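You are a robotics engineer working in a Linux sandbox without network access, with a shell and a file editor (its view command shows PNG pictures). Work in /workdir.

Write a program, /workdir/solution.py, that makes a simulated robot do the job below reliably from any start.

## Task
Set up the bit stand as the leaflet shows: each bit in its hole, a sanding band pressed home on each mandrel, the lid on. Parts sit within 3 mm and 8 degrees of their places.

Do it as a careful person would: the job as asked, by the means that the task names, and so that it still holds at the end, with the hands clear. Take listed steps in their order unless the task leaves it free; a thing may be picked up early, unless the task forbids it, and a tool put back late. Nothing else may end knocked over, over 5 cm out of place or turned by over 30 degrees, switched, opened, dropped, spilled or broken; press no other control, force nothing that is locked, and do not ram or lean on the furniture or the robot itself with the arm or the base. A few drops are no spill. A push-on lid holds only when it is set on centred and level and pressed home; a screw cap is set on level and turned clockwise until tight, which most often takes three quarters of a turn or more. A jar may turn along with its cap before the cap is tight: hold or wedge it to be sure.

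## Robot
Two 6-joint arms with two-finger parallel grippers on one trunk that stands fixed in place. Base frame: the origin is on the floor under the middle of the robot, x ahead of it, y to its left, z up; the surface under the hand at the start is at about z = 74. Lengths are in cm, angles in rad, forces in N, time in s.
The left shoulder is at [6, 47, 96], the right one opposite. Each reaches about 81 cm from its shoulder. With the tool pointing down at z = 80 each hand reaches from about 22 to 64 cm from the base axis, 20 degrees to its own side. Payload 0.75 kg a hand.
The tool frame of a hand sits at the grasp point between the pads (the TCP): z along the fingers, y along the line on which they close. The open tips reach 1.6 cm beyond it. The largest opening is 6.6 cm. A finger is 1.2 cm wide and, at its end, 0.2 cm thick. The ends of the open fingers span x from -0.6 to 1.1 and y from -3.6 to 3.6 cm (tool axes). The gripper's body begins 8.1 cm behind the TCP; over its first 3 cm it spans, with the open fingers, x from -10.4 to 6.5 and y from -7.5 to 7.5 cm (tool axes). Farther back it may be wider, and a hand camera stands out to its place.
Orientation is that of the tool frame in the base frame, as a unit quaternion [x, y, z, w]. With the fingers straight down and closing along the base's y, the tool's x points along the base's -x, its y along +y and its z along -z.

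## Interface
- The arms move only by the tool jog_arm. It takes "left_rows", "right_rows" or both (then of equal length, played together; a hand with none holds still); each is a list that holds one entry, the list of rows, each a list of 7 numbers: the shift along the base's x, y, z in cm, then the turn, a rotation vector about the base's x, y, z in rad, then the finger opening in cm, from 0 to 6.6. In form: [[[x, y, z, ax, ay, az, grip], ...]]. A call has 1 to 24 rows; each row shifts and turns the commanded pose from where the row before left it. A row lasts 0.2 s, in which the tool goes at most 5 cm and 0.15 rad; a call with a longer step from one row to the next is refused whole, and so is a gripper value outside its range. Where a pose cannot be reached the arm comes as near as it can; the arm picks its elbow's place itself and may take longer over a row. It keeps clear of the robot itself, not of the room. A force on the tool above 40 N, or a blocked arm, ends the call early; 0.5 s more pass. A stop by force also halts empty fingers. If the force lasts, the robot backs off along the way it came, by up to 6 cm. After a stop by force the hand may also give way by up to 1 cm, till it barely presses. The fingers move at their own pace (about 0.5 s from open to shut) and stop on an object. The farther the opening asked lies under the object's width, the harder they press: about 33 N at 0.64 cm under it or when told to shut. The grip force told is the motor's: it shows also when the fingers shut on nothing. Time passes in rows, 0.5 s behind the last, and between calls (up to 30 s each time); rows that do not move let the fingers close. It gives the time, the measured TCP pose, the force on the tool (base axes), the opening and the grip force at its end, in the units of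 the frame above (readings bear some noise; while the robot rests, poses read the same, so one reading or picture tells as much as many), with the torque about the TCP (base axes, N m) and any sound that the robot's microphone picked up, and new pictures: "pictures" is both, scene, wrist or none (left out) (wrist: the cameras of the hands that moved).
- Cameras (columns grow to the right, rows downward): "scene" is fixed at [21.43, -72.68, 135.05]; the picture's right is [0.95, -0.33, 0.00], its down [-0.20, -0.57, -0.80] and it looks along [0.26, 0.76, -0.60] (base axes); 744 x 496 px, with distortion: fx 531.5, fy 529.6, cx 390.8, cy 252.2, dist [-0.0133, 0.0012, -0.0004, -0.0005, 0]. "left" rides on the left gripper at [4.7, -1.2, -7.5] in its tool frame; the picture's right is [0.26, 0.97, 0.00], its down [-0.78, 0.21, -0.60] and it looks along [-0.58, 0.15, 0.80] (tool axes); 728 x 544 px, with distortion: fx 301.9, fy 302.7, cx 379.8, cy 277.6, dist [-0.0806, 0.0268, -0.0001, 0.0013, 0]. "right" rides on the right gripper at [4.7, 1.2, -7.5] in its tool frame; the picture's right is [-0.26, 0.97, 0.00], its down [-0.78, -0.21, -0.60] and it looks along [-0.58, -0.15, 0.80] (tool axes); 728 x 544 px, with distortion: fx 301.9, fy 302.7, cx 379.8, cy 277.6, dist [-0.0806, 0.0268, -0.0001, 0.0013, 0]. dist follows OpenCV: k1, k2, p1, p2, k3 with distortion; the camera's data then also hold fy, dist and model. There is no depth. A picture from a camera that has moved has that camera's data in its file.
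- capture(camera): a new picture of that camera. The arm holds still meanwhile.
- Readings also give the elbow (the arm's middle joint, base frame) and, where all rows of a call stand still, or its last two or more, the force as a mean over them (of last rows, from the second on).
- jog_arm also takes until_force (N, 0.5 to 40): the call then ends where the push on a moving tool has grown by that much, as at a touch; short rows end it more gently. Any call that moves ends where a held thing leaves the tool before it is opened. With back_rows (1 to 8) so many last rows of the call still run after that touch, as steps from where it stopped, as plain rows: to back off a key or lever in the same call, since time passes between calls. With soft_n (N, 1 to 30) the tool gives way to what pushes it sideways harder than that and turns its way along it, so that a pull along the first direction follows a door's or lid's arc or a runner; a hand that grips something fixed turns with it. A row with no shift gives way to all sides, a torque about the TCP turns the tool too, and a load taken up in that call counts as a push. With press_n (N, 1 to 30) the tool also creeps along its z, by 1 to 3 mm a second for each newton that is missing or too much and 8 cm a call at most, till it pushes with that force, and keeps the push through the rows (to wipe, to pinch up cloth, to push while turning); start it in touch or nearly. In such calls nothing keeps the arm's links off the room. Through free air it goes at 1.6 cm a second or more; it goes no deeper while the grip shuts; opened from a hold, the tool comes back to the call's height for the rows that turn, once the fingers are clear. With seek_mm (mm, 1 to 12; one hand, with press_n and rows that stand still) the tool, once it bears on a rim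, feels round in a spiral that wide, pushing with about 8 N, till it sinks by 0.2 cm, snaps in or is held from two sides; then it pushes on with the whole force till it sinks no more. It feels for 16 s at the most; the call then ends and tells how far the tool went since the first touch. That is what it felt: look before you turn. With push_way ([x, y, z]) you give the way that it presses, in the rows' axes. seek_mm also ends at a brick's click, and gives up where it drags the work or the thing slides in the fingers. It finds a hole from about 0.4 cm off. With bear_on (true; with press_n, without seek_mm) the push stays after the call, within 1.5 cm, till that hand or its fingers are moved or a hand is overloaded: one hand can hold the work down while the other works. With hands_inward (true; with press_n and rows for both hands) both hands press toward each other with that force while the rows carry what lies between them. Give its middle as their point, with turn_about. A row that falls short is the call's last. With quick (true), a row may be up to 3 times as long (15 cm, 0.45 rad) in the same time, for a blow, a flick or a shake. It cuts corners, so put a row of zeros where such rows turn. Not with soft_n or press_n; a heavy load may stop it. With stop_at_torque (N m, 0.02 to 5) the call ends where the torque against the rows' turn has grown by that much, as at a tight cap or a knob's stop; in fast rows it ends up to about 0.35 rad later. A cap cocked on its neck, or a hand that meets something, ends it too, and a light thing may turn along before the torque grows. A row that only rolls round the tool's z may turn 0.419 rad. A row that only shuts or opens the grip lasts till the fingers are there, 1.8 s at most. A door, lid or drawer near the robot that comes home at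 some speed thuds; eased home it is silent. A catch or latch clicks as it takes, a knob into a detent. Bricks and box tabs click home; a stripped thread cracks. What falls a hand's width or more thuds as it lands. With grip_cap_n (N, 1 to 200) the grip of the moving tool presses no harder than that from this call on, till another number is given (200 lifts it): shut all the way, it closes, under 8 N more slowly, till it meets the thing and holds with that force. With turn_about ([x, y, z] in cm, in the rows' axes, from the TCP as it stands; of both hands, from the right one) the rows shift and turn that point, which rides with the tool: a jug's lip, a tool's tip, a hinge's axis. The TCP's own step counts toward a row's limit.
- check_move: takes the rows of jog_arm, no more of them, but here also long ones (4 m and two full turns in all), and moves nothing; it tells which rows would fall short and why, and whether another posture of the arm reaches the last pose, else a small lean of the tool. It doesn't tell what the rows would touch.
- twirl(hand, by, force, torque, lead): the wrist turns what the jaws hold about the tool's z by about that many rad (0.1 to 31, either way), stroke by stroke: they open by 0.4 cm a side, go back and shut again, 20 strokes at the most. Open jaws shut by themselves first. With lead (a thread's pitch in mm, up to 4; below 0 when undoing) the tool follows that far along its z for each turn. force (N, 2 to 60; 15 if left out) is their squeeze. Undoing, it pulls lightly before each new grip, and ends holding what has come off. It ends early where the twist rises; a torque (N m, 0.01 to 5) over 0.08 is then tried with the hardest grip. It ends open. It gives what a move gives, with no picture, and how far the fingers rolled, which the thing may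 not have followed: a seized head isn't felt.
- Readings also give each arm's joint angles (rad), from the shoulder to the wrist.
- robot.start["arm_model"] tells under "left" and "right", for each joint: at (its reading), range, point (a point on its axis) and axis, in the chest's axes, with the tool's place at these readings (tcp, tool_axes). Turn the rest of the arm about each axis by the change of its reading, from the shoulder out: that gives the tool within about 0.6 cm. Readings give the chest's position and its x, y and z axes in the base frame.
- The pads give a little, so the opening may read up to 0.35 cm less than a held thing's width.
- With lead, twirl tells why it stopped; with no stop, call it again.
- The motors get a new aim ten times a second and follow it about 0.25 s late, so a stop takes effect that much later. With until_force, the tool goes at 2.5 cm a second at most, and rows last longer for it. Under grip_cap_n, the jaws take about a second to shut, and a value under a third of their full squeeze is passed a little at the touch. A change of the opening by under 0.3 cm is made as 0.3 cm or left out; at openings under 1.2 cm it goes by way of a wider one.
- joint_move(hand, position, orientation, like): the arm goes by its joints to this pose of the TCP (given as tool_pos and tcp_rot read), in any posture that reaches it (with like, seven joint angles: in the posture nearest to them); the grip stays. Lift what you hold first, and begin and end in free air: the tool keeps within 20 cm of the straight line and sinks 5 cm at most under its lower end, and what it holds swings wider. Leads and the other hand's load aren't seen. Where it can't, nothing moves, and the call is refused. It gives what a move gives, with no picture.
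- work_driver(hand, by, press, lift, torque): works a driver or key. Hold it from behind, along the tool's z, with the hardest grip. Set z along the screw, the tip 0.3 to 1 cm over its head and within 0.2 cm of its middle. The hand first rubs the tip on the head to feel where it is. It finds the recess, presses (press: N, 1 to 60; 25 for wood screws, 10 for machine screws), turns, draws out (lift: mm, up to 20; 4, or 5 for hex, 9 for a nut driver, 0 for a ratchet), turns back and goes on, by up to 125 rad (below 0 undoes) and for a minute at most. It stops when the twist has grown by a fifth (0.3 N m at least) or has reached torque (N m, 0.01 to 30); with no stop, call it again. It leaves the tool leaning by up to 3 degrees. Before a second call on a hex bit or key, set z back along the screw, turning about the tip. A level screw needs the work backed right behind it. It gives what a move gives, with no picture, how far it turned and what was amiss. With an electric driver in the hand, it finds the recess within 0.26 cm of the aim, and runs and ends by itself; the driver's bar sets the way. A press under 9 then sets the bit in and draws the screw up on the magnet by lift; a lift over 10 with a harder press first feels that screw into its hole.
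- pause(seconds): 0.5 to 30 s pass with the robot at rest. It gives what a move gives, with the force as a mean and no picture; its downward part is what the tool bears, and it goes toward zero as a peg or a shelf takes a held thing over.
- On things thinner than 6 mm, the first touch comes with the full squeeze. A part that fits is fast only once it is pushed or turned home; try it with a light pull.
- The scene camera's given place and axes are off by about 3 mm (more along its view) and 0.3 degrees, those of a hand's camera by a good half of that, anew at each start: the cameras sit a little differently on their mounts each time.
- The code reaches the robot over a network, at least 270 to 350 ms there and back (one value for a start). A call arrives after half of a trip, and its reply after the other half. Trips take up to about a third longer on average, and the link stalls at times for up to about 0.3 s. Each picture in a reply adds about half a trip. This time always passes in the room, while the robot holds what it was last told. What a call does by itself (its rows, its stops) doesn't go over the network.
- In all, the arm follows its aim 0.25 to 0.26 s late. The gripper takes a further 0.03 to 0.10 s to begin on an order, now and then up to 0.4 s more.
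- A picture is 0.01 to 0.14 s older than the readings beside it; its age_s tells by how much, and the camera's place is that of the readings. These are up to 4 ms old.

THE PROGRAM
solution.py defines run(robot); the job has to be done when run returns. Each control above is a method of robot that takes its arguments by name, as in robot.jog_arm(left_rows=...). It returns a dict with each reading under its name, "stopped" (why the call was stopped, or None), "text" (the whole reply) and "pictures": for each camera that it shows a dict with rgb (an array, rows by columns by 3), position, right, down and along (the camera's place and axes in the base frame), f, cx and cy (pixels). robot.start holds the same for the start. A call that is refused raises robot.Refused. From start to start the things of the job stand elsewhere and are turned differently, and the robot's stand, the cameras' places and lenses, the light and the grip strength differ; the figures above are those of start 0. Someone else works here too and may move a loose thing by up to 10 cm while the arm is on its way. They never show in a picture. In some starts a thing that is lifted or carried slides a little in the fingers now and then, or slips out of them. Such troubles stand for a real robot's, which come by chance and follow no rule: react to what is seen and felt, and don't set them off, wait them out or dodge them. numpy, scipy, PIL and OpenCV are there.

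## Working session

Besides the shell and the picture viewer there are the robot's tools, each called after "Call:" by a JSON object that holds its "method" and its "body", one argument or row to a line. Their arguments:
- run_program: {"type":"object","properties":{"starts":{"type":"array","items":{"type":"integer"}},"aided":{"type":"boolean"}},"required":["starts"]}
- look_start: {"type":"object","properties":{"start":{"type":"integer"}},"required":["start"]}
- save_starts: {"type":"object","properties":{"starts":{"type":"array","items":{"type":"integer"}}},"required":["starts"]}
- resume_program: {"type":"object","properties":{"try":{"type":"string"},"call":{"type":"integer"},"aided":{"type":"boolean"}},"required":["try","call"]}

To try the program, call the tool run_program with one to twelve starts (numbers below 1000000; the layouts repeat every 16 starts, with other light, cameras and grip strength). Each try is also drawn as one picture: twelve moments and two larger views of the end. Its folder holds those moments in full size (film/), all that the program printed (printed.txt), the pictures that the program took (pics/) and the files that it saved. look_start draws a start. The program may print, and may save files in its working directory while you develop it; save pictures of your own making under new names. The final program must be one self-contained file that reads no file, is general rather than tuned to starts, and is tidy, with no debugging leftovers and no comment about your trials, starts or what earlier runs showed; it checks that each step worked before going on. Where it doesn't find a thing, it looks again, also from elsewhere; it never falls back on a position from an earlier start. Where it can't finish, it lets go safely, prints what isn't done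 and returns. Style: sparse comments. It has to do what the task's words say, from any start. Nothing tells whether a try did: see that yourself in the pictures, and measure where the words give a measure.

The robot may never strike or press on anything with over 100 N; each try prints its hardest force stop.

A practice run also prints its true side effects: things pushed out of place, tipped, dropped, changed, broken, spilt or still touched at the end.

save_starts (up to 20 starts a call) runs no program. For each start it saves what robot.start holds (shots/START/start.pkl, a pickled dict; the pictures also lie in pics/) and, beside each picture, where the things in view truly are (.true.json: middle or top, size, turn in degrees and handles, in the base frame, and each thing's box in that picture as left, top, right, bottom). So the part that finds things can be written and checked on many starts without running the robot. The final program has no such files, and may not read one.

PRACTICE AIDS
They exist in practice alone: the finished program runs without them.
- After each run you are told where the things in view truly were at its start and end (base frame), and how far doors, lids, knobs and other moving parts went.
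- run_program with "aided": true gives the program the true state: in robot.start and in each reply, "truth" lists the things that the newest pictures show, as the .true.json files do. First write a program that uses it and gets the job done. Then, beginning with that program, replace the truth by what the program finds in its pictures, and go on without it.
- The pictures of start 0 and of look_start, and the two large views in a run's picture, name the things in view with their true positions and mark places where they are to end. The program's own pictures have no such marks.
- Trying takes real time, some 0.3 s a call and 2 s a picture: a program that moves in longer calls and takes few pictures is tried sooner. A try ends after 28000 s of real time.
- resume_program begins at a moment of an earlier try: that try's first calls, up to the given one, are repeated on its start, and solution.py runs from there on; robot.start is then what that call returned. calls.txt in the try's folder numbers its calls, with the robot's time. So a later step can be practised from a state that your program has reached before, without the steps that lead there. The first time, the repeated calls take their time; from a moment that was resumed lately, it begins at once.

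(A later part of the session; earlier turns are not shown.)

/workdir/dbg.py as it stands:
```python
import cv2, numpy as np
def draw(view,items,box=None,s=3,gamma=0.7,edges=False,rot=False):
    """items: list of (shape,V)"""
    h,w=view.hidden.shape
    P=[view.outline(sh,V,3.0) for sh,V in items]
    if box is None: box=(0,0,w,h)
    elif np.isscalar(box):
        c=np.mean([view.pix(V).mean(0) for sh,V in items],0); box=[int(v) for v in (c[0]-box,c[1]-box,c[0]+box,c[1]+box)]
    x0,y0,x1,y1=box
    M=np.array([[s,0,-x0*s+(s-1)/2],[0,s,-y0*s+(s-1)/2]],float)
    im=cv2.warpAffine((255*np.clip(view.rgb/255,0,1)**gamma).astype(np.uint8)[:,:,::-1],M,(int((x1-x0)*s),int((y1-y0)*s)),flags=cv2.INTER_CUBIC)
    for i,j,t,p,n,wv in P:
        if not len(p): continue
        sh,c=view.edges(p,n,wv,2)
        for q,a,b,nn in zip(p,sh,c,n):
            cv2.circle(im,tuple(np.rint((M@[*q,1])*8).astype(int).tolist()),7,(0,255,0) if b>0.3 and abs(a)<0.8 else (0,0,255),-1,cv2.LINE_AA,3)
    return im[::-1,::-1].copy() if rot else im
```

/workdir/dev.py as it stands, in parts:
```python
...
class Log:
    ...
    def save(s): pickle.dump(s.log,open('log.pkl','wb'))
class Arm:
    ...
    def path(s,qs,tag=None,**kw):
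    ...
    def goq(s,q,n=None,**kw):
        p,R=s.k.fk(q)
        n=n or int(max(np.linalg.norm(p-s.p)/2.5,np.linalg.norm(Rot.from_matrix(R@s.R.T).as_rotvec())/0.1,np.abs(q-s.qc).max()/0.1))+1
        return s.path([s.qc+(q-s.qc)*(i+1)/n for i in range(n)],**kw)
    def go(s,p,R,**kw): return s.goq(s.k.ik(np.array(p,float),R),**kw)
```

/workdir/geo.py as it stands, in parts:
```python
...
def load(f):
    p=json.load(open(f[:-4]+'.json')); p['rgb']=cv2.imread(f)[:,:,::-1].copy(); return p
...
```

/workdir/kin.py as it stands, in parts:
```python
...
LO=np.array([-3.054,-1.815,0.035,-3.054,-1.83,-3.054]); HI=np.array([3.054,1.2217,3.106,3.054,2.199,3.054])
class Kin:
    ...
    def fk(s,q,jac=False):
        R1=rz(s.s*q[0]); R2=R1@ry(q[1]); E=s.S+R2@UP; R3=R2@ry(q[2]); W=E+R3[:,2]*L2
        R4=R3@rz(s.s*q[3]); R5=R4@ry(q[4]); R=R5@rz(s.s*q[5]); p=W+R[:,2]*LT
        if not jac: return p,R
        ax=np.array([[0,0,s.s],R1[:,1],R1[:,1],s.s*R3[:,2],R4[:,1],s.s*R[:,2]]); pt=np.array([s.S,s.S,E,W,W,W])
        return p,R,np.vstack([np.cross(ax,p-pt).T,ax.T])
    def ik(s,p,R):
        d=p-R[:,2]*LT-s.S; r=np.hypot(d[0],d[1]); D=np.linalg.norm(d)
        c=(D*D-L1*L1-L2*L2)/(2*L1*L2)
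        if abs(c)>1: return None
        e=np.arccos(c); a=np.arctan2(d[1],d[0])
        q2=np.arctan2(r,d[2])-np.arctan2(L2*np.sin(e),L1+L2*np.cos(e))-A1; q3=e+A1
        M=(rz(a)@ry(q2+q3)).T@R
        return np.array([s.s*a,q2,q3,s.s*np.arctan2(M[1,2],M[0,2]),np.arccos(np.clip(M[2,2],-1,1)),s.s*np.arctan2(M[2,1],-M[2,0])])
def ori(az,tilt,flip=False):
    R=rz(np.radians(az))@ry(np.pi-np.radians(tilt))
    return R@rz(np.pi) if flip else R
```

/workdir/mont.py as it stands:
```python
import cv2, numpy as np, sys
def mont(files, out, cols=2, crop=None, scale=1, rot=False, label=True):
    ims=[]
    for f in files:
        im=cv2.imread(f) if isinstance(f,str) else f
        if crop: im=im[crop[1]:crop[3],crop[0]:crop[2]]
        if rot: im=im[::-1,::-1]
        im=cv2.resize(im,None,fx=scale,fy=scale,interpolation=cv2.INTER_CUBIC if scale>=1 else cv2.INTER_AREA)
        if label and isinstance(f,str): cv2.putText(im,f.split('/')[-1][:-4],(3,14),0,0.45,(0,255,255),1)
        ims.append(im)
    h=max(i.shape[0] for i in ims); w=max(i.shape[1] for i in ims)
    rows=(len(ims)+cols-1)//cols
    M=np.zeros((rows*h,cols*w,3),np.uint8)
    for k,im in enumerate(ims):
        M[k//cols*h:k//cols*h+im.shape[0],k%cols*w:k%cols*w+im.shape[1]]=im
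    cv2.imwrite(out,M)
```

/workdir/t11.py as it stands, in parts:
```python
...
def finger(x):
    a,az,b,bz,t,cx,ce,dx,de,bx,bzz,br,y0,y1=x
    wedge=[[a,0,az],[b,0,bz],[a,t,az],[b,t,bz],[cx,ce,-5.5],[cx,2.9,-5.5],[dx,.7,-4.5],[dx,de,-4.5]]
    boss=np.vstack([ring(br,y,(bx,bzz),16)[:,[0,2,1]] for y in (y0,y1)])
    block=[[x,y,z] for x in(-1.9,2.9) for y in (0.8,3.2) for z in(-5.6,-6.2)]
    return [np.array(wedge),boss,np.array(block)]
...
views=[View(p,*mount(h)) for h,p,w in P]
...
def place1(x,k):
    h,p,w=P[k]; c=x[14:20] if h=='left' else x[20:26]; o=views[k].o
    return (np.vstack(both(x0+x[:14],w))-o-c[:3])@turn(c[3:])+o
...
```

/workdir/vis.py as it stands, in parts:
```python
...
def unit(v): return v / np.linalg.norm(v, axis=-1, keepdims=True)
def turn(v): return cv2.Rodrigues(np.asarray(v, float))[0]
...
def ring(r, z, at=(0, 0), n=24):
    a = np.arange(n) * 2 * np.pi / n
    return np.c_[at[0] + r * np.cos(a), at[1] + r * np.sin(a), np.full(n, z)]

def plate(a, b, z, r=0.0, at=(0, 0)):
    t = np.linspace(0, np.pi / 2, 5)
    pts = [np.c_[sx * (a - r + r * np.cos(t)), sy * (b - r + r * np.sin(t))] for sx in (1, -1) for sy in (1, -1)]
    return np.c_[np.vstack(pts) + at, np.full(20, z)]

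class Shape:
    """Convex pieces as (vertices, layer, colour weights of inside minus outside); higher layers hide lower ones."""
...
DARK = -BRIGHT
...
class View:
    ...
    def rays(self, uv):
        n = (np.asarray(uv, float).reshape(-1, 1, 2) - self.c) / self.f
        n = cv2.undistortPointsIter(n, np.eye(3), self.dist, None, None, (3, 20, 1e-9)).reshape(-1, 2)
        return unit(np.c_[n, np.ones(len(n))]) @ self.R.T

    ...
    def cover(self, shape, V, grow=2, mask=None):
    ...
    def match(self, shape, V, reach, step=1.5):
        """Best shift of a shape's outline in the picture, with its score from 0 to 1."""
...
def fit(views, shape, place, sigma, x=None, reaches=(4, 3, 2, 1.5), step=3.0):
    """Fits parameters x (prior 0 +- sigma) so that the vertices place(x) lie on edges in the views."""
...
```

View /workdir/v/b.png

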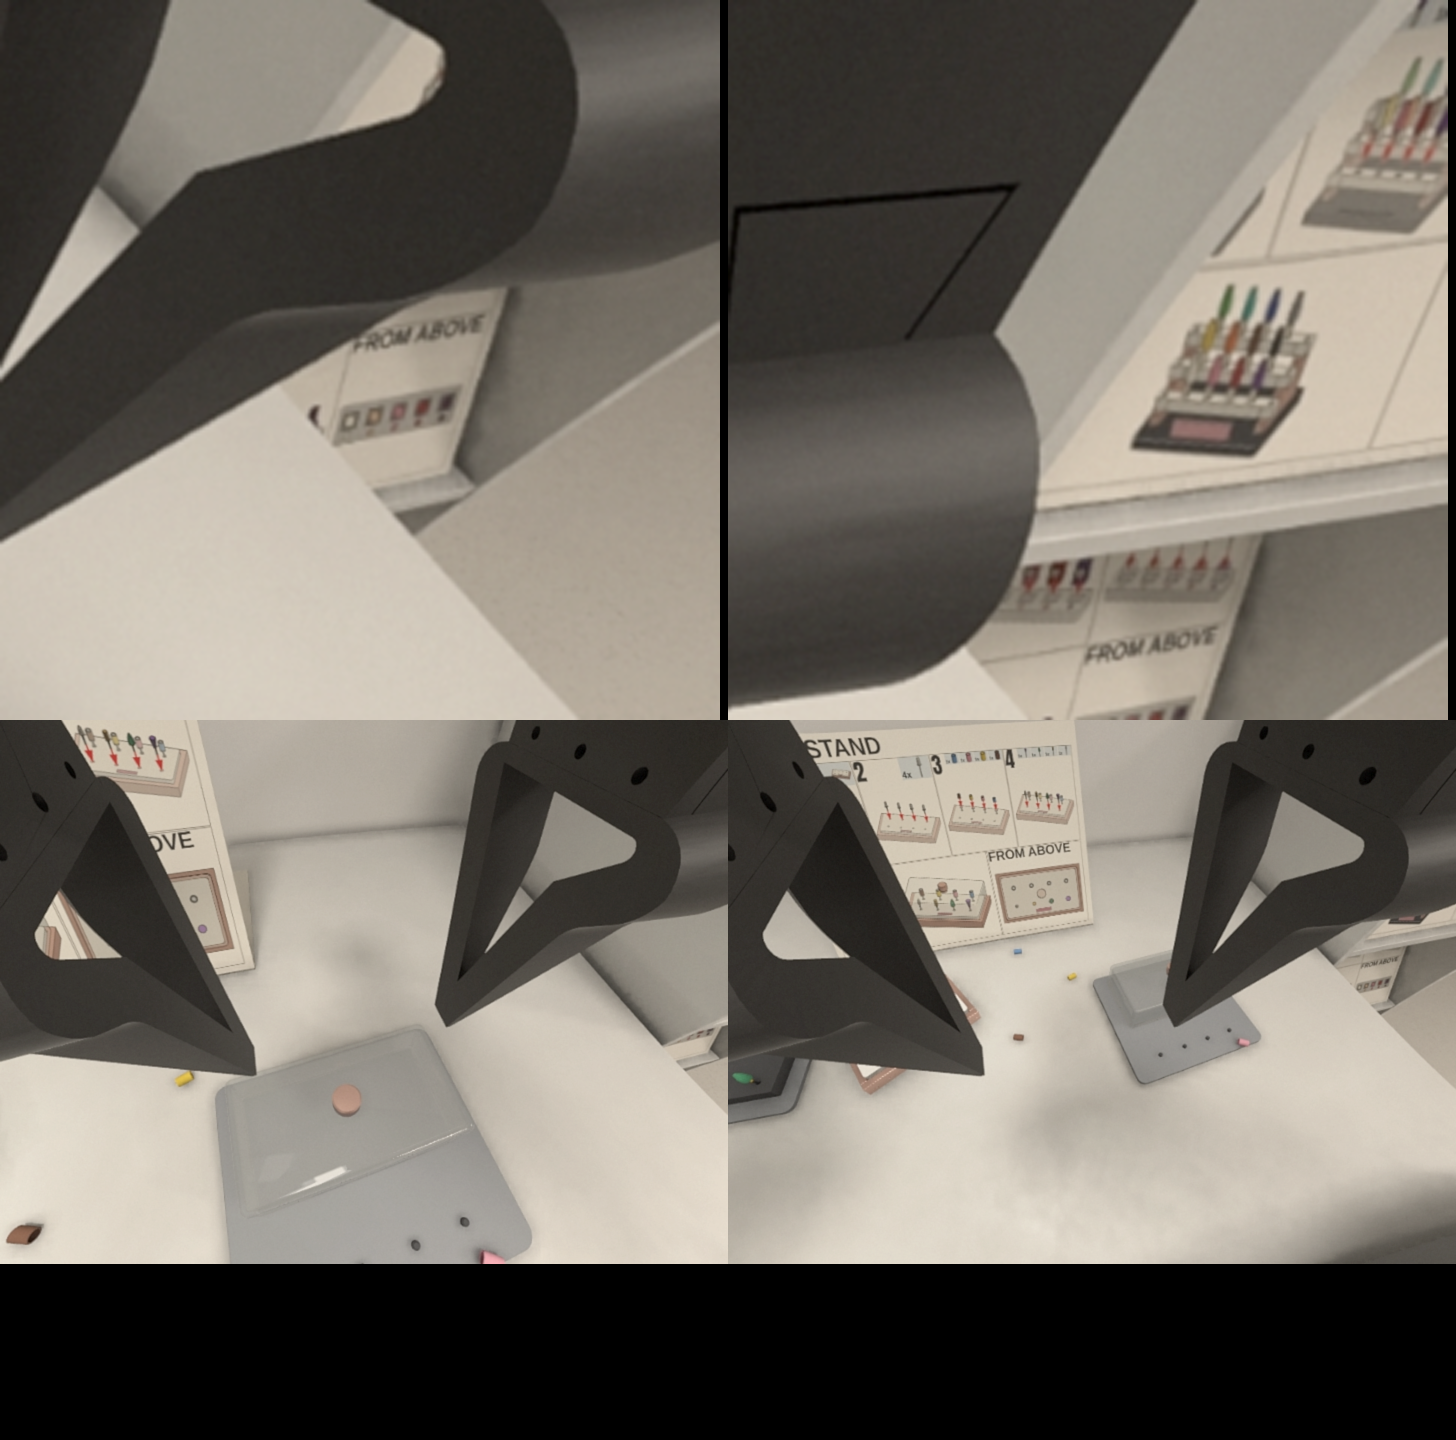

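View /workdir/v/a.png

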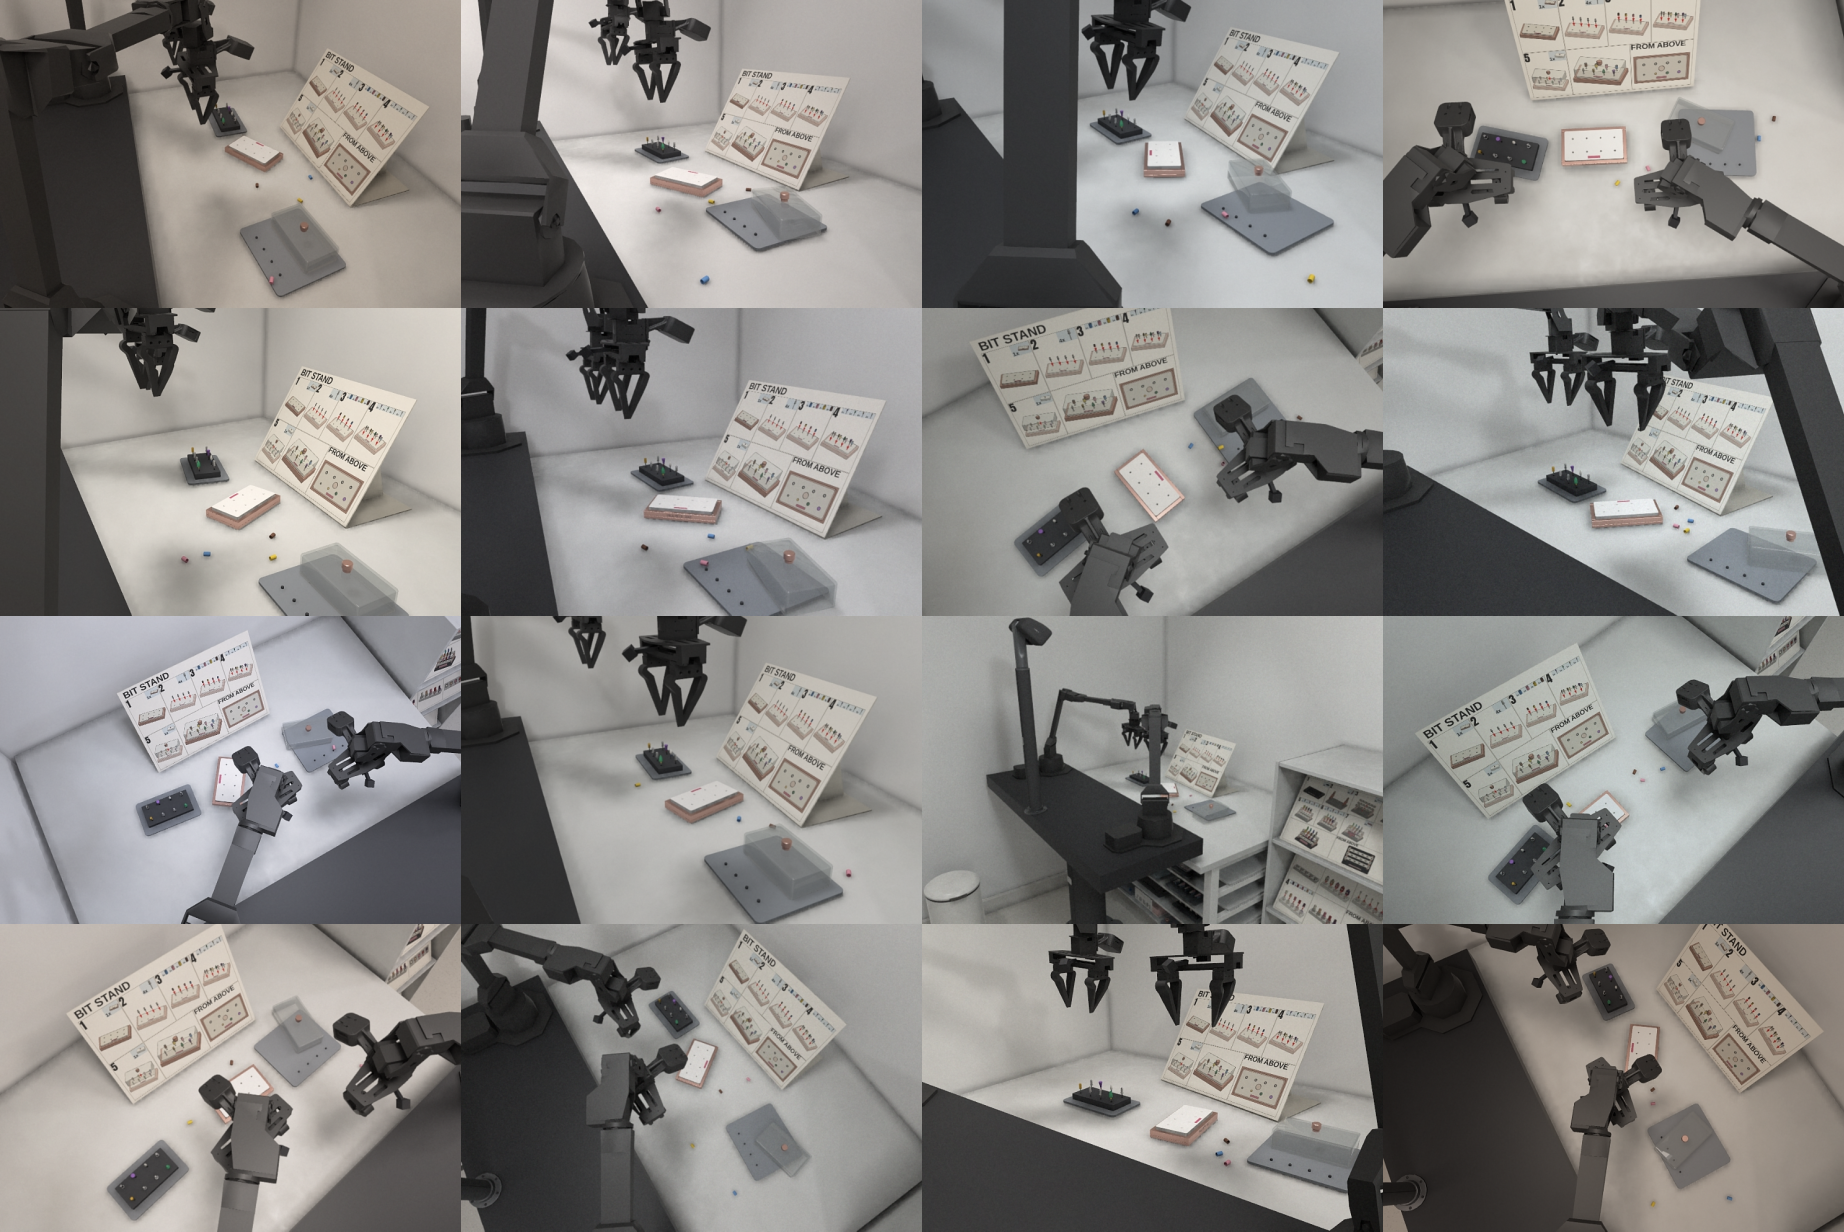

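```bash
cd /workdir && sed -i 's/x0=np.array(\[.92.*/x0=np.array([.85,1.56,-.14,1.52,.18, -2.69,0.705, 2.03,2.86, 2.03,-5.52,1.04,0.83,2.3])/; s/for x in(-1.9,2.9) for y in (0.8,3.2) for z in(-5.6,-6.2)/for x in(-2.3,2.9) for y in (0.8,2.5) for z in(-5.6,-6.9)/' t11.py && cat >> t11.py <<'E'
L=[]
for k in (0,1,4,7,8,11):
    m=views[k].cover(sh,place1(x,k)); im=views[k].rgb.astype(np.uint8)[:,:,::-1].copy(); im[m>0,2]+=70; L.append(im[150:])
mont(L,'v/b.png',3,scale=0.7)
E
python t11.py
cat > t12.py <<'E'
from vis import *
from dbg import draw
from mont import mont
import pickle,sys
np.set_printoptions(precision=3,suppress=True,linewidth=200)
log=pickle.load(open('runs/004_start3/log.pkl','rb'))
L=[]
for n,kw,r,t in log[3:]:
    if r.get('pictures'): L.append(r['pictures']['left']['rgb'][::-1,::-1,::-1].copy())
print(len(L)); mont(L[::len(L)//4][:4],'v/a.png',2)
E
python t12.py
```

```text
[ 0.796  1.651 -0.197  1.597  0.182 -2.79   0.719  1.996  2.911  1.394 -4.967  1.283  0.812  2.651] [-0.116 -0.     0.085 -0.     0.001 -0.002  0.106  0.144 -0.185  0.001  0.002  0.003] 0.7458647722193364 [0.015 0.018 0.015 0.02  0.011 0.012 0.004 0.008 0.015 0.007 0.008 0.003 0.005 0.005 0.005 0.005 0.008 0.001 0.002 0.    0.005 0.005 0.006 0.    0.002 0.   ]
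12
```

View /workdir/v/b.png

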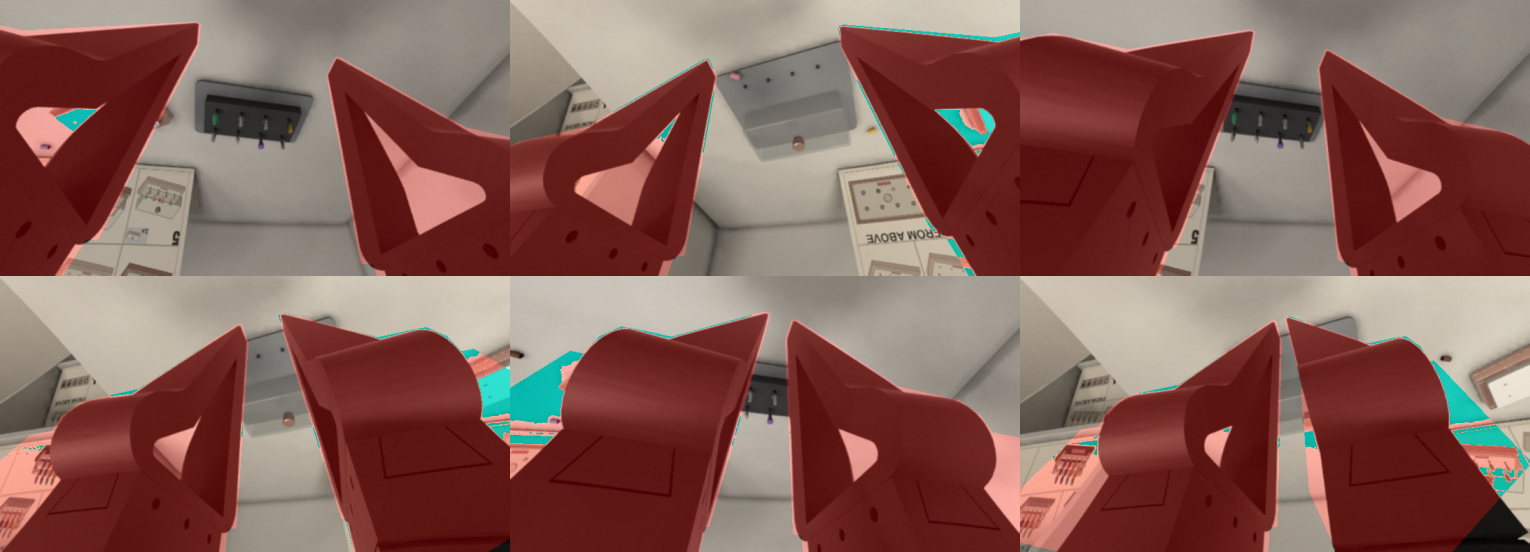

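View /workdir/v/a.png

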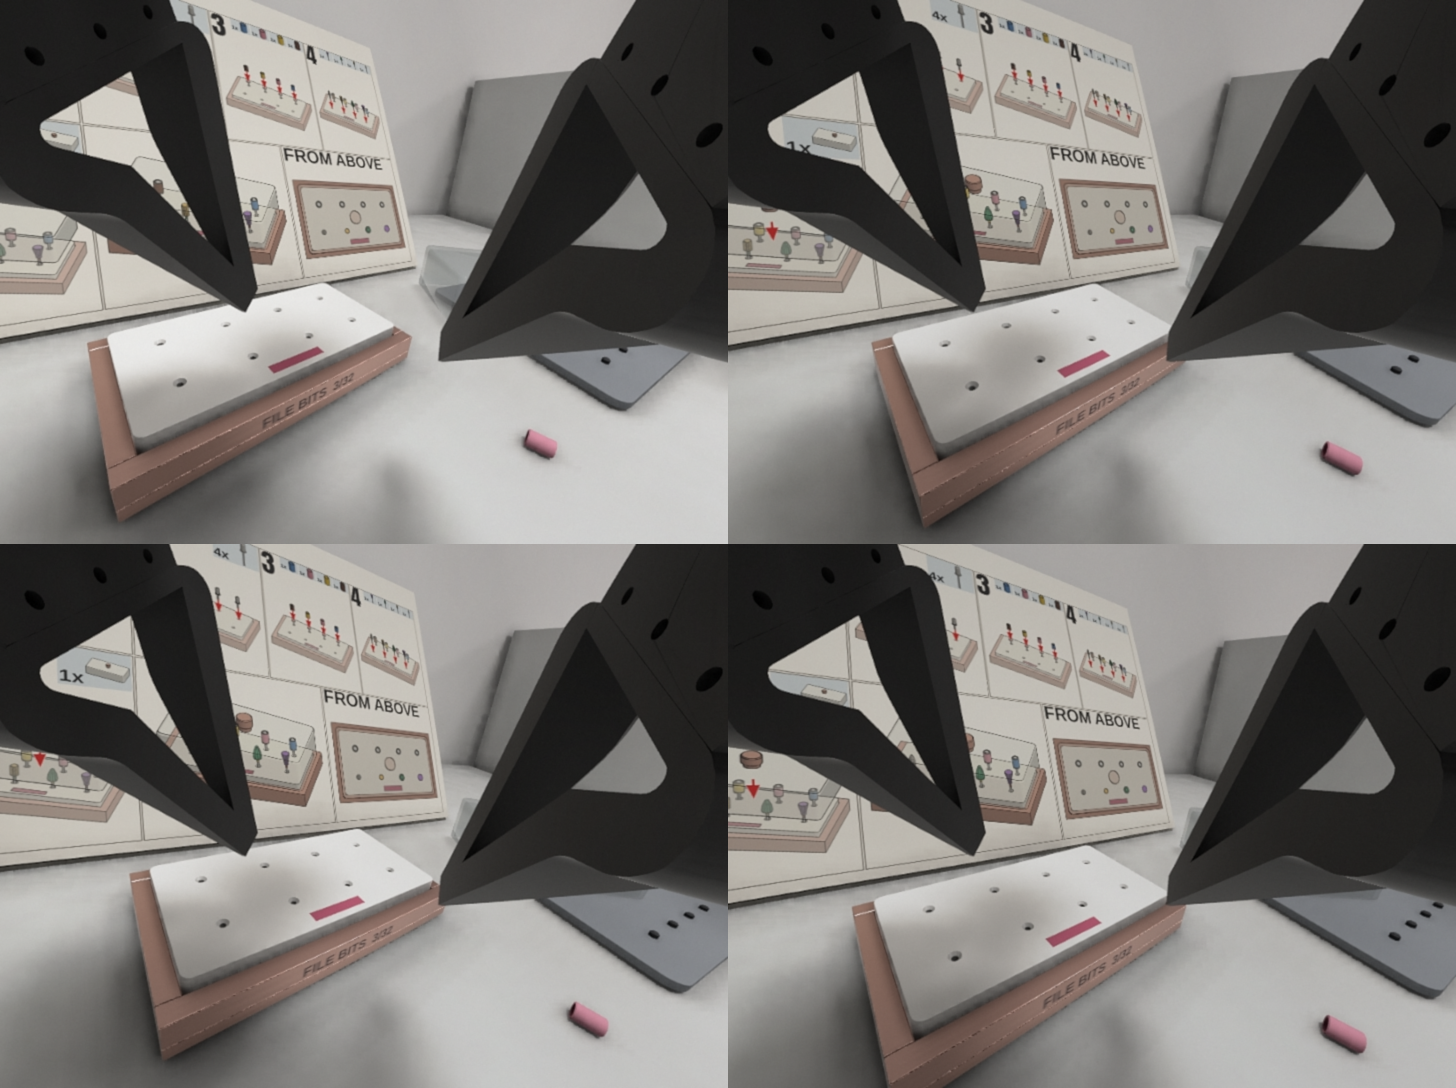

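```bash
cd /workdir && cat > solution.py <<'E'
import sys; sys.path.append('/workdir')
from dev import *
def run(robot):
    robot=Log(robot)
    T={}
    def upd(r):
        for t in r.get('truth') or []: T[t['name']]=t
    upd(robot.start)
    L=Arm(robot,'left'); Rr=Arm(robot,'right')
    L.R=ori(0,0); Rr.R=ori(0,0)
    W=dict(pictures='wrist')
    def view(A,name,daz,tilt,flip,back,z):
        c=np.array(T[name]['centre']); d=c-A.k.S; az=np.degrees(np.arctan2(d[1],d[0]))+daz
        u=np.array([np.cos(np.radians(az)),np.sin(np.radians(az)),0])
        p=c-u*back; p[2]=z
        q=A.k.ik(p,ori(az,tilt,flip))
        if q is None or (q<LO).any() or (q>HI).any() or q[4]<0.15: print('skip',A.h,daz,tilt,flip,back,z); return
        if abs(q[5]-A.qc[5])>1.5:
            A.go([A.p[0]-4,A.p[1],100],A.R); h=q.copy(); h[1]-=0.3; A.goq(h)
        A.goq(q); A.path([q]*2,tag=name,**W); upd(A.r)
    Rr.go([28,-30,100],ori(0,0)); B='bit stand base'
    for A in (L,Rr):
        for a in [(0,10,0,10,96),(0,20,0,8,90),(-30,30,0,6,86),(30,30,0,6,86),(0,35,0,0,86),(0,35,0,-2,82),(25,42,0,0,82),(-25,42,0,0,82),(0,45,0,6,82),(-25,42,1,0,84),(-25,30,1,8,92),(25,42,1,0,84),(35,40,1,2,82)]: view(A,B,*a)
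        A.go([A.p[0]-6,A.p[1],100],A.R)
        if A is L:
            for a in [(0,0,0,4,92),(0,30,0,-2,87),(-30,33,0,0,83),(30,33,0,0,83),(-25,20,1,2,86)]: view(A,'bit board',*a)
        else:
            for a in [(0,0,0,4,95),(0,0,0,0,86),(-40,25,0,2,86),(40,25,0,2,86),(-25,25,1,2,88)]: view(A,'bit stand lid',*a)
        A.go([A.p[0]-6,A.p[1],100],A.R)
        A.go([28,30 if A is L else -30,100],ori(0,0))
    robot.save()
E
```

```text
(no output)
```

Call:
{"method": "run_program", "body": {
  "starts": [1,4,14],
  "aided": true
}}

```text
start 1: the program ran to its end; ended at 271 s after 105 calls; force stops 0; side effects: none; picture: runs/011_start1/film.png
truly, at the start (base frame, cm): bit stand base middle [45.7, 3.4, 75.3], turned 119.0 degrees; ceramic flame bit middle [52.6, 30.5, 77.1], turned -84.0 degrees; carbide barrel bit middle [47.8, 37.2, 77.0], turned -84.0 degrees; silicone polisher bit middle [48.9, 26.5, 77.2], turned -84.0 degrees; nylon brush bit middle [52.1, 34.1, 77.1], turned -84.0 degrees; band mandrel middle [48.2, 33.6, 77.0], turned -84.0 degrees; band mandrel middle [48.6, 30.1, 77.0], turned -84.0 degrees; band mandrel middle [51.8, 37.6, 77.0], turned -84.0 degrees; band mandrel middle [53.0, 26.9, 77.0], turned -84.0 degrees; bit stand lid middle [53.6, -24.8, 77.7], turned 75.0 degrees; brown sanding band middle [57.4, -7.3, 74.4], turned 48.0 degrees; yellow sanding band middle [45.9, -9.4, 74.4], turned 26.0 degrees; pink sanding band middle [33.9, -7.6, 74.4], turned -2.0 degrees; blue sanding band middle [30.9, -34.2, 74.4], turned -70.0 degrees; band board middle [51.0, -21.8, 74.6], turned -90.0 degrees; bit board middle [50.4, 32.1, 75.2], turned -84.0 degrees
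truly, at the end (base frame, cm): bit stand base middle [45.7, 3.4, 75.3], turned 119.0 degrees; ceramic flame bit middle [52.6, 30.5, 77.1], turned -84.0 degrees; carbide barrel bit middle [47.8, 37.2, 77.0], turned -84.0 degrees; silicone polisher bit middle [48.9, 26.5, 77.2], turned -84.0 degrees; nylon brush bit middle [52.1, 34.1, 77.1], turned -84.0 degrees; band mandrel middle [48.2, 33.6, 77.0], turned -84.0 degrees; band mandrel middle [48.6, 30.1, 77.0], turned -84.0 degrees; band mandrel middle [51.8, 37.6, 77.0], turned -84.0 degrees; band mandrel middle [53.0, 26.9, 77.0], turned -84.0 degrees; bit stand lid middle [53.6, -24.8, 77.7], turned 75.0 degrees; brown sanding band middle [57.4, -7.3, 74.4], turned 48.0 degrees; yellow sanding band middle [45.9, -9.4, 74.4], turned 26.0 degrees; pink sanding band middle [33.9, -7.6, 74.4], turned -2.0 degrees; blue sanding band middle [30.9, -34.2, 74.4], turned -70.0 degrees; bit board middle [50.4, 32.1, 75.2], turned -84.0 degrees; band board middle [51.0, -21.8, 74.6], turned -90.0 degrees
skip left 0 45 0 6 82
skip right 0 45 0 6 82

start 4: the program ran to its end; ended at 276 s after 105 calls; force stops 0; side effects: none; picture: runs/011_start4/film.png
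truly, at the start (base frame, cm): bit stand base middle [51.6, 6.6, 75.3], turned -157.0 degrees; ceramic flame bit middle [53.8, 29.4, 77.1], turned -104.0 degrees; carbide barrel bit middle [51.6, 37.3, 77.0], turned -104.0 degrees; silicone polisher bit middle [49.0, 26.9, 77.2], turned -104.0 degrees; nylon brush bit middle [54.6, 32.9, 77.1], turned -104.0 degrees; band mandrel middle [50.8, 33.8, 77.0], turned -104.0 degrees; band mandrel middle [49.9, 30.3, 77.0], turned -104.0 degrees; band mandrel middle [55.5, 36.3, 77.0], turned -104.0 degrees; band mandrel middle [52.9, 25.9, 77.0], turned -104.0 degrees; bit stand lid middle [52.2, -27.1, 77.7], turned -91.0 degrees; brown sanding band middle [51.0, -6.4, 74.4], turned 117.0 degrees; yellow sanding band middle [47.1, -12.9, 74.4], turned -86.0 degrees; pink sanding band middle [32.2, -5.5, 74.4], turned -166.0 degrees; blue sanding band middle [36.6, -5.9, 74.4], turned -120.0 degrees; bit board middle [52.3, 31.6, 75.2], turned -104.0 degrees; bit stand leaflet middle [76.8, 9.4, 87.3], turned -93.0 degrees
truly, at the end (base frame, cm): bit stand base middle [51.6, 6.6, 75.3], turned -157.0 degrees; ceramic flame bit middle [53.8, 29.4, 77.1], turned -104.0 degrees; carbide barrel bit middle [51.6, 37.3, 77.0], turned -104.0 degrees; silicone polisher bit middle [49.0, 26.9, 77.2], turned -104.0 degrees; nylon brush bit middle [54.6, 32.9, 77.1], turned -104.0 degrees; band mandrel middle [50.8, 33.8, 77.0], turned -104.0 degrees; band mandrel middle [49.9, 30.3, 77.0], turned -104.0 degrees; band mandrel middle [55.5, 36.3, 77.0], turned -104.0 degrees; band mandrel middle [52.9, 25.9, 77.0], turned -104.0 degrees; bit stand lid middle [52.2, -27.1, 77.7], turned -91.0 degrees; brown sanding band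 middle [51.0, -6.4, 74.4], turned 117.0 degrees; yellow sanding band middle [47.1, -12.9, 74.4], turned -86.0 degrees; pink sanding band middle [32.2, -5.5, 74.4], turned -166.0 degrees; blue sanding band middle [36.6, -5.9, 74.4], turned -120.0 degrees; band board middle [49.2, -27.1, 74.6], turned -91.0 degrees; bit board middle [52.3, 31.6, 75.2], turned -104.0 degrees
skip left 0 45 0 6 82
skip right 0 35 0 -2 82

start 14: the program ran to its end; ended at 265 s after 105 calls; force stops 0; side effects: none; picture: runs/011_start14/film.png
truly, at the start (base frame, cm): bit stand base middle [48.9, 0.5, 75.3], turned 7.0 degrees; ceramic flame bit middle [51.1, 24.6, 77.1], turned -90.0 degrees; carbide barrel bit middle [47.1, 31.9, 77.0], turned -90.0 degrees; silicone polisher bit middle [47.0, 21.1, 77.2], turned -90.0 degrees; nylon brush bit middle [51.0, 28.3, 77.1], turned -90.0 degrees; band mandrel middle [47.1, 28.3, 77.0], turned -90.0 degrees; band mandrel middle [47.1, 24.7, 77.0], turned -90.0 degrees; band mandrel middle [51.1, 31.8, 77.0], turned -90.0 degrees; band mandrel middle [51.1, 21.0, 77.0], turned -90.0 degrees; bit stand lid middle [53.7, -26.8, 77.7], turned -89.0 degrees; brown sanding band middle [48.0, -10.4, 74.4], turned -33.0 degrees; pink sanding band middle [39.7, -14.9, 74.4], turned 84.0 degrees; blue sanding band middle [42.1, -11.9, 74.4], turned -117.0 degrees; bit board middle [49.1, 26.4, 75.2], turned -90.0 degrees; band board middle [50.7, -26.9, 74.6], turned -89.0 degrees
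truly, at the end (base frame, cm): bit stand base middle [48.9, 0.5, 75.3], turned 7.0 degrees; ceramic flame bit middle [51.1, 24.6, 77.1], turned -90.0 degrees; carbide barrel bit middle [47.1, 31.9, 77.0], turned -90.0 degrees; silicone polisher bit middle [47.0, 21.1, 77.2], turned -90.0 degrees; nylon brush bit middle [51.0, 28.3, 77.1], turned -90.0 degrees; band mandrel middle [47.1, 28.3, 77.0], turned -90.0 degrees; band mandrel middle [47.1, 24.7, 77.0], turned -90.0 degrees; band mandrel middle [51.1, 31.8, 77.0], turned -90.0 degrees; band mandrel middle [51.1, 21.0, 77.0], turned -90.0 degrees; bit stand lid middle [53.7, -26.8, 77.7], turned -89.0 degrees; brown sanding band middle [48.0, -10.4, 74.4], turned -33.0 degrees; yellow sanding band middle [49.9, -38.6, 74.4], turned -15.0 degrees; pink sanding band middle [39.7, -14.9, 74.4], turned 84.0 degrees; blue sanding band middle [42.1, -11.9, 74.4], turned -117.0 degrees; bit board middle [49.1, 26.4, 75.2], turned -90.0 degrees; band board middle [50.7, -26.9, 74.6], turned -89.0 degrees
skip left 0 45 0 6 82
skip right 0 45 0 6 82
```

```bash
cd /workdir && cat > data.py <<'E'
from vis import *
from kin import Kin
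import pickle
np.set_printoptions(precision=3,suppress=True,linewidth=200)
def finger(w):
    wedge=np.array([[.85,0,1.58],[-.14,0,1.53],[.85,.18,1.58],[-.14,.18,1.53],[-2.73,.72,-5.57],[-2.73,2.9,-5.57],[2.05,.7,-4.57],[2.05,2.91,-4.57]])
    boss=np.vstack([ring(1.28,y,(1.45,-5.04),16)[:,[0,2,1]] for y in (.81,2.65)])
    block=np.array([[x,y,z] for x in(-2.3,2.7) for y in (0.8,2.6) for z in(-5.6,-7.0)])
    return [(V+[0,w/2,0])*[1,s,1] for s in(-1,1) for V in (wedge,boss,block)]
FING=Shape([(V,0,DARK) for V in finger(0)])
def mount0(h):
    s=-1 if h=='left' else 1
    return Rot.from_euler('ZYX',[90+14.9*s,0,-36.67],degrees=True).as_matrix(),np.array([4.72,1.25*s,-7.5])
def calib(pic,h,w):
    R,o=mount0(h); v=View(pic,R,o); v.hidden[440:]=1; v.hidden[:,:150]=1; v.hidden[:,-120:]=1
    V=np.vstack(finger(w))
    sh=Shape([(P,0,DARK) for P in finger(w)[::3]])
    x,sc,C,n=fit([v],sh,lambda x:(sh.V-o-x[:3])@turn(x[3:])+o,[.2]*3+[.003]*3,reaches=(20,14,9,5,3,2,2))
    return turn(x[3:])@R,o+x[:3],sc,x
def load(run):
    log=pickle.load(open(f'runs/{run}/log.pkl','rb')); st=log[0][2]
    M={h:calib(st['pictures'][h],h,st[h+'_grip_width']) for h in ('left','right')}
    out=[]; T={t['name']:t for t in st.get('truth') or []}
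    for n,kw,r,tag in log[1:]:
        for h,p in (r.get('pictures') or {}).items():
            if h=='scene': continue
            k=Kin(h,st['chest position']); q=np.delete(r[h+'_joint angles'],2); P,R=k.fk(q)
            v=View(p,R@M[h][0],P+R@M[h][1]); v.hidden=v.cover(FING,np.vstack(finger(r[h+'_grip_width']))@R.T+P)
            v.h,v.q,v.k,v.r,v.tag,v.M,v.P,v.Rt=h,q,k,r,tag,M[h],P,R
            v.truth=r.get('truth') or []
            T=dict(T); T.update({t['name']:t for t in v.truth}); v.T=T
            out.append(v)
    return out
if __name__=='__main__':
    X=[]
    for s in range(16):
        st=pickle.load(open(f'shots/{s}/start.pkl','rb'))
        for h in ('left','right'):
            R,o,sc,x=calib(st['pictures'][h],h,st[h+'_grip_width']); X.append(x); print(s,h,round(sc,2),x)
    X=np.array(X); print(X[::2].mean(0),X[1::2].mean(0),X.std(0))
E
python data.py
```

```text
0 left 0.98 [-0.06  -0.004  0.011 -0.001  0.001 -0.002]
0 right 1.0 [ 0.164  0.139 -0.258  0.     0.002  0.002]
1 left 0.97 [ 0.049  0.207 -0.274 -0.004  0.002  0.001]
1 right 1.0 [-0.08   0.117 -0.009 -0.001  0.002 -0.   ]
2 left 1.0 [-0.403  0.062  0.234  0.     0.001 -0.002]
2 right 1.0 [-0.175 -0.006 -0.236  0.002  0.002 -0.002]
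3 left 0.99 [-0.047 -0.146 -0.208 -0.002  0.001  0.   ]
3 right 0.99 [-0.116  0.095 -0.101  0.001  0.002 -0.002]
4 left 1.0 [ 0.228  0.013 -0.132 -0.001  0.001 -0.001]
4 right 1.0 [ 0.131 -0.013 -0.052 -0.     0.003 -0.001]
5 left 0.98 [ 0.071 -0.04  -0.446  0.     0.001 -0.002]
5 right 0.99 [-0.059  0.135 -0.285  0.003 -0.    -0.001]
6 left 1.0 [ 0.118 -0.097  0.084 -0.002  0.001 -0.002]
6 right 0.99 [-0.003  0.047 -0.221  0.002  0.002 -0.001]
7 left 0.93 [ 0.119  0.065 -0.024 -0.005  0.001  0.002]
7 right 1.0 [-0.264 -0.114 -0.064  0.003  0.003 -0.001]
8 left 0.98 [ 0.218 -0.124 -0.2   -0.004 -0.001 -0.   ]
8 right 1.0 [ 0.118 -0.104 -0.573  0.003  0.002 -0.002]
9 left 0.99 [-0.32   0.005  0.345 -0.003  0.001  0.001]
9 right 1.0 [ 0.188 -0.058 -0.32  -0.001  0.002  0.   ]
10 left 0.96 [ 0.118 -0.041 -0.12  -0.003 -0.001 -0.001]
10 right 0.99 [-0.098 -0.047 -0.318  0.002  0.002  0.001]
11 left 0.97 [-0.229 -0.133  0.147 -0.003  0.001  0.002]
11 right 0.99 [ 0.017  0.208 -0.185  0.001  0.001 -0.   ]
12 left 0.97 [ 0.026 -0.031 -0.105 -0.004  0.002 -0.001]
12 right 1.0 [-0.273  0.078 -0.002  0.     0.002 -0.001]
13 left 0.97 [ 0.085  0.042 -0.405 -0.003  0.003 -0.001]
13 right 0.99 [-0.055  0.063 -0.303  0.002  0.001 -0.   ]
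14 left 1.0 [ 0.03  -0.005 -0.122 -0.003  0.     0.001]
14 right 0.99 [-0.059  0.077  0.018  0.002  0.    -0.   ]
15 left 1.0 [-0.181  0.067 -0.055 -0.003  0.002 -0.002]
15 right 1.0 [-0.069  0.011 -0.22  -0.     0.002 -0.   ]
[-0.011 -0.01  -0.079 -0.002  0.001 -0.   ] [-0.04   0.039 -0.196  0.001  0.002 -0.   ] [0.159 0.092 0.19  0.002 0.001 0.001]
```

```bash
cd /workdir && cat > t12.py <<'E'
from data import *
from dbg import draw
from mont import mont
import sys
COP=unit(np.array([1,-.4,-.6])); PINK=unit(np.array([.1,-1,-.5]))
H=[(x,y) for y in(1.7,-1.7) for x in(-5.1,-1.7,1.7,5.1)]
d0=np.array([8,4.6,1.8,7.15,3.78,.4,1.5,.3,-3.1,.2])
def base(d):
    a,b,h,da,db,dr,la,lb,ly,hr=d
    P=[(np.vstack([plate(a,b,0,.01),plate(a,b,h,.01)]),0,COP),(np.vstack([plate(da,db,h,dr),plate(da,db,2.6,dr)]),1,-COP),(plate(da,db,2.6,dr),2,BRIGHT),(plate(la,lb,2.6,0.001,(0,ly)),3,PINK)]
    return P+[(ring(hr,2.6,c,12),3,DARK) for c in H]
SH=Shape(base(d0))
def pose(v,V,x):
    c=V.mean(0); return (V-c)@turn(x[3:6]).T+c+x[:3]
def locate(v,SH):
    b=v.T['bit stand base']; V=SH.V@rz(np.radians(b['yaw'])).T+[*b['centre'][:2],74]
    s,sc=v.match(SH,V,45,2)
    c=V.mean(0); a,bb=v.rays([v.pix(c),v.pix(c)+s]); R=turn(np.cross(a,bb)); V1=(V-v.o)@R.T+v.o
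    x,sc2,C,n=fit([v],SH,lambda x:pose(v,V1,x),[1,1,1,.05,.05,.05],reaches=(12,10,8,6,4,3,2,2))
    Rb=turn(x[3:])@R@rz(np.radians(b['yaw'])); t=pose(v,V1,x).mean(0)-Rb@SH.V.mean(0)
    return Rb,t,sc2
if __name__=='__main__':
  VS=[v for run in ['011_start1','011_start4','011_start14'] for v in load(run) if v.tag[2]=='bit stand base']
  D=[];L=[]
  for v in VS:
    Rb,t,sc=locate(v,SH)
    x,sc2,C,n=fit([v],SH,lambda x:pose(v,Shape(base(d0+x[6:])).V@Rb.T+t,x),[.3,.3,.3,.03,.03,.03]+[.1]*10,reaches=(3,2,2,1.5))
    D.append(d0+x[6:]); print(v.h,round(sc,2),round(sc2,2),d0+x[6:])
    L.append(draw(v,[(SH,pose(v,Shape(base(d0+x[6:])).V@Rb.T+t,x))],190,1.2,rot=True))
  print(np.median(D,0)); mont(L[:24:2],'v/a.png',4)
E
python t12.py | tail -30
```

```text
right 0.37 0.52 [ 7.89   4.607  1.882  7.213  3.781  0.386  1.505  0.291 -3.172  0.283]
right 0.45 0.54 [ 8.043  4.618  1.851  7.182  3.765  0.395  1.504  0.297 -3.128  0.133]
right 0.51 0.54 [ 8.022  4.611  1.801  7.128  3.753  0.402  1.495  0.291 -3.115  0.151]
right 0.36 0.44 [ 8.053  4.62   1.849  7.185  3.767  0.408  1.507  0.295 -3.133  0.136]
right 0.34 0.47 [ 8.044  4.618  1.875  7.19   3.768  0.384  1.506  0.296 -3.138  0.135]
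left 0.53 0.54 [ 7.944  4.599  1.839  7.2    3.767  0.409  1.495  0.283 -3.129  0.186]
left 0.44 0.47 [ 7.905  4.57   1.831  7.214  3.787  0.405  1.488  0.289 -3.161  0.206]
left 0.44 0.58 [ 8.025  4.48   1.868  7.168  3.775  0.414  1.495  0.289 -3.154  0.255]
left 0.5 0.52 [ 7.955  4.633  1.861  7.117  3.78   0.387  1.507  0.294 -3.146  0.157]
left 0.38 0.49 [ 8.009  4.646  1.815  7.073  3.745  0.363  1.494  0.294 -3.121  0.276]
left 0.24 0.26 [ 7.994  4.58   1.799  7.194  3.711  0.402  1.5    0.3   -3.1    0.18 ]
left 0.34 0.35 [ 8.004  4.595  1.808  7.162  3.797  0.4    1.5    0.3   -3.1    0.171]
left 0.37 0.51 [ 8.001  4.507  1.858  7.126  3.75   0.387  1.493  0.294 -3.145  0.276]
left 0.41 0.52 [ 8.051  4.629  1.84   7.18   3.765  0.396  1.507  0.296 -3.128  0.134]
left 0.41 0.48 [ 8.028  4.632  1.821  7.164  3.755  0.398  1.497  0.293 -3.121  0.144]
left 0.47 0.56 [ 8.055  4.632  1.842  7.193  3.773  0.408  1.506  0.295 -3.132  0.137]
left 0.43 0.55 [ 8.04   4.619  1.858  7.183  3.764  0.407  1.491  0.296 -3.13   0.136]
right 0.47 0.47 [ 7.999  4.629  1.835  7.148  3.784  0.414  1.505  0.279 -3.096  0.199]
right 0.43 0.43 [ 7.967  4.577  1.829  7.172  3.782  0.403  1.474  0.286 -3.105  0.211]
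right 0.47 0.51 [ 8.001  4.605  1.867  7.203  3.77   0.396  1.488  0.288 -3.111  0.258]
right 0.43 0.51 [ 8.013  4.487  1.884  7.182  3.782  0.402  1.495  0.288 -3.091  0.231]
right 0.42 0.49 [ 8.018  4.57   1.909  7.139  3.779  0.391  1.514  0.295 -3.073  0.231]
right 0.58 0.61 [ 8.     4.6    1.798  7.139  3.745  0.401  1.495  0.294 -3.079  0.264]
right 0.33 0.42 [ 7.982  4.502  1.902  7.149  3.761  0.403  1.5    0.295 -3.069  0.244]
right 0.39 0.5 [ 7.996  4.593  1.863  7.118  3.748  0.405  1.494  0.294 -3.103  0.269]
right 0.47 0.52 [ 8.049  4.624  1.85   7.198  3.772  0.403  1.502  0.29  -3.125  0.127]
right 0.45 0.48 [ 8.042  4.614  1.79   7.141  3.756  0.392  1.495  0.283 -3.11   0.163]
right 0.38 0.47 [ 8.059  4.625  1.842  7.191  3.767  0.396  1.503  0.291 -3.115  0.136]
right 0.34 0.45 [ 8.053  4.625  1.853  7.197  3.77   0.395  1.504  0.292 -3.121  0.133]
[ 8.007  4.604  1.849  7.173  3.767  0.401  1.499  0.291 -3.121  0.197]
```

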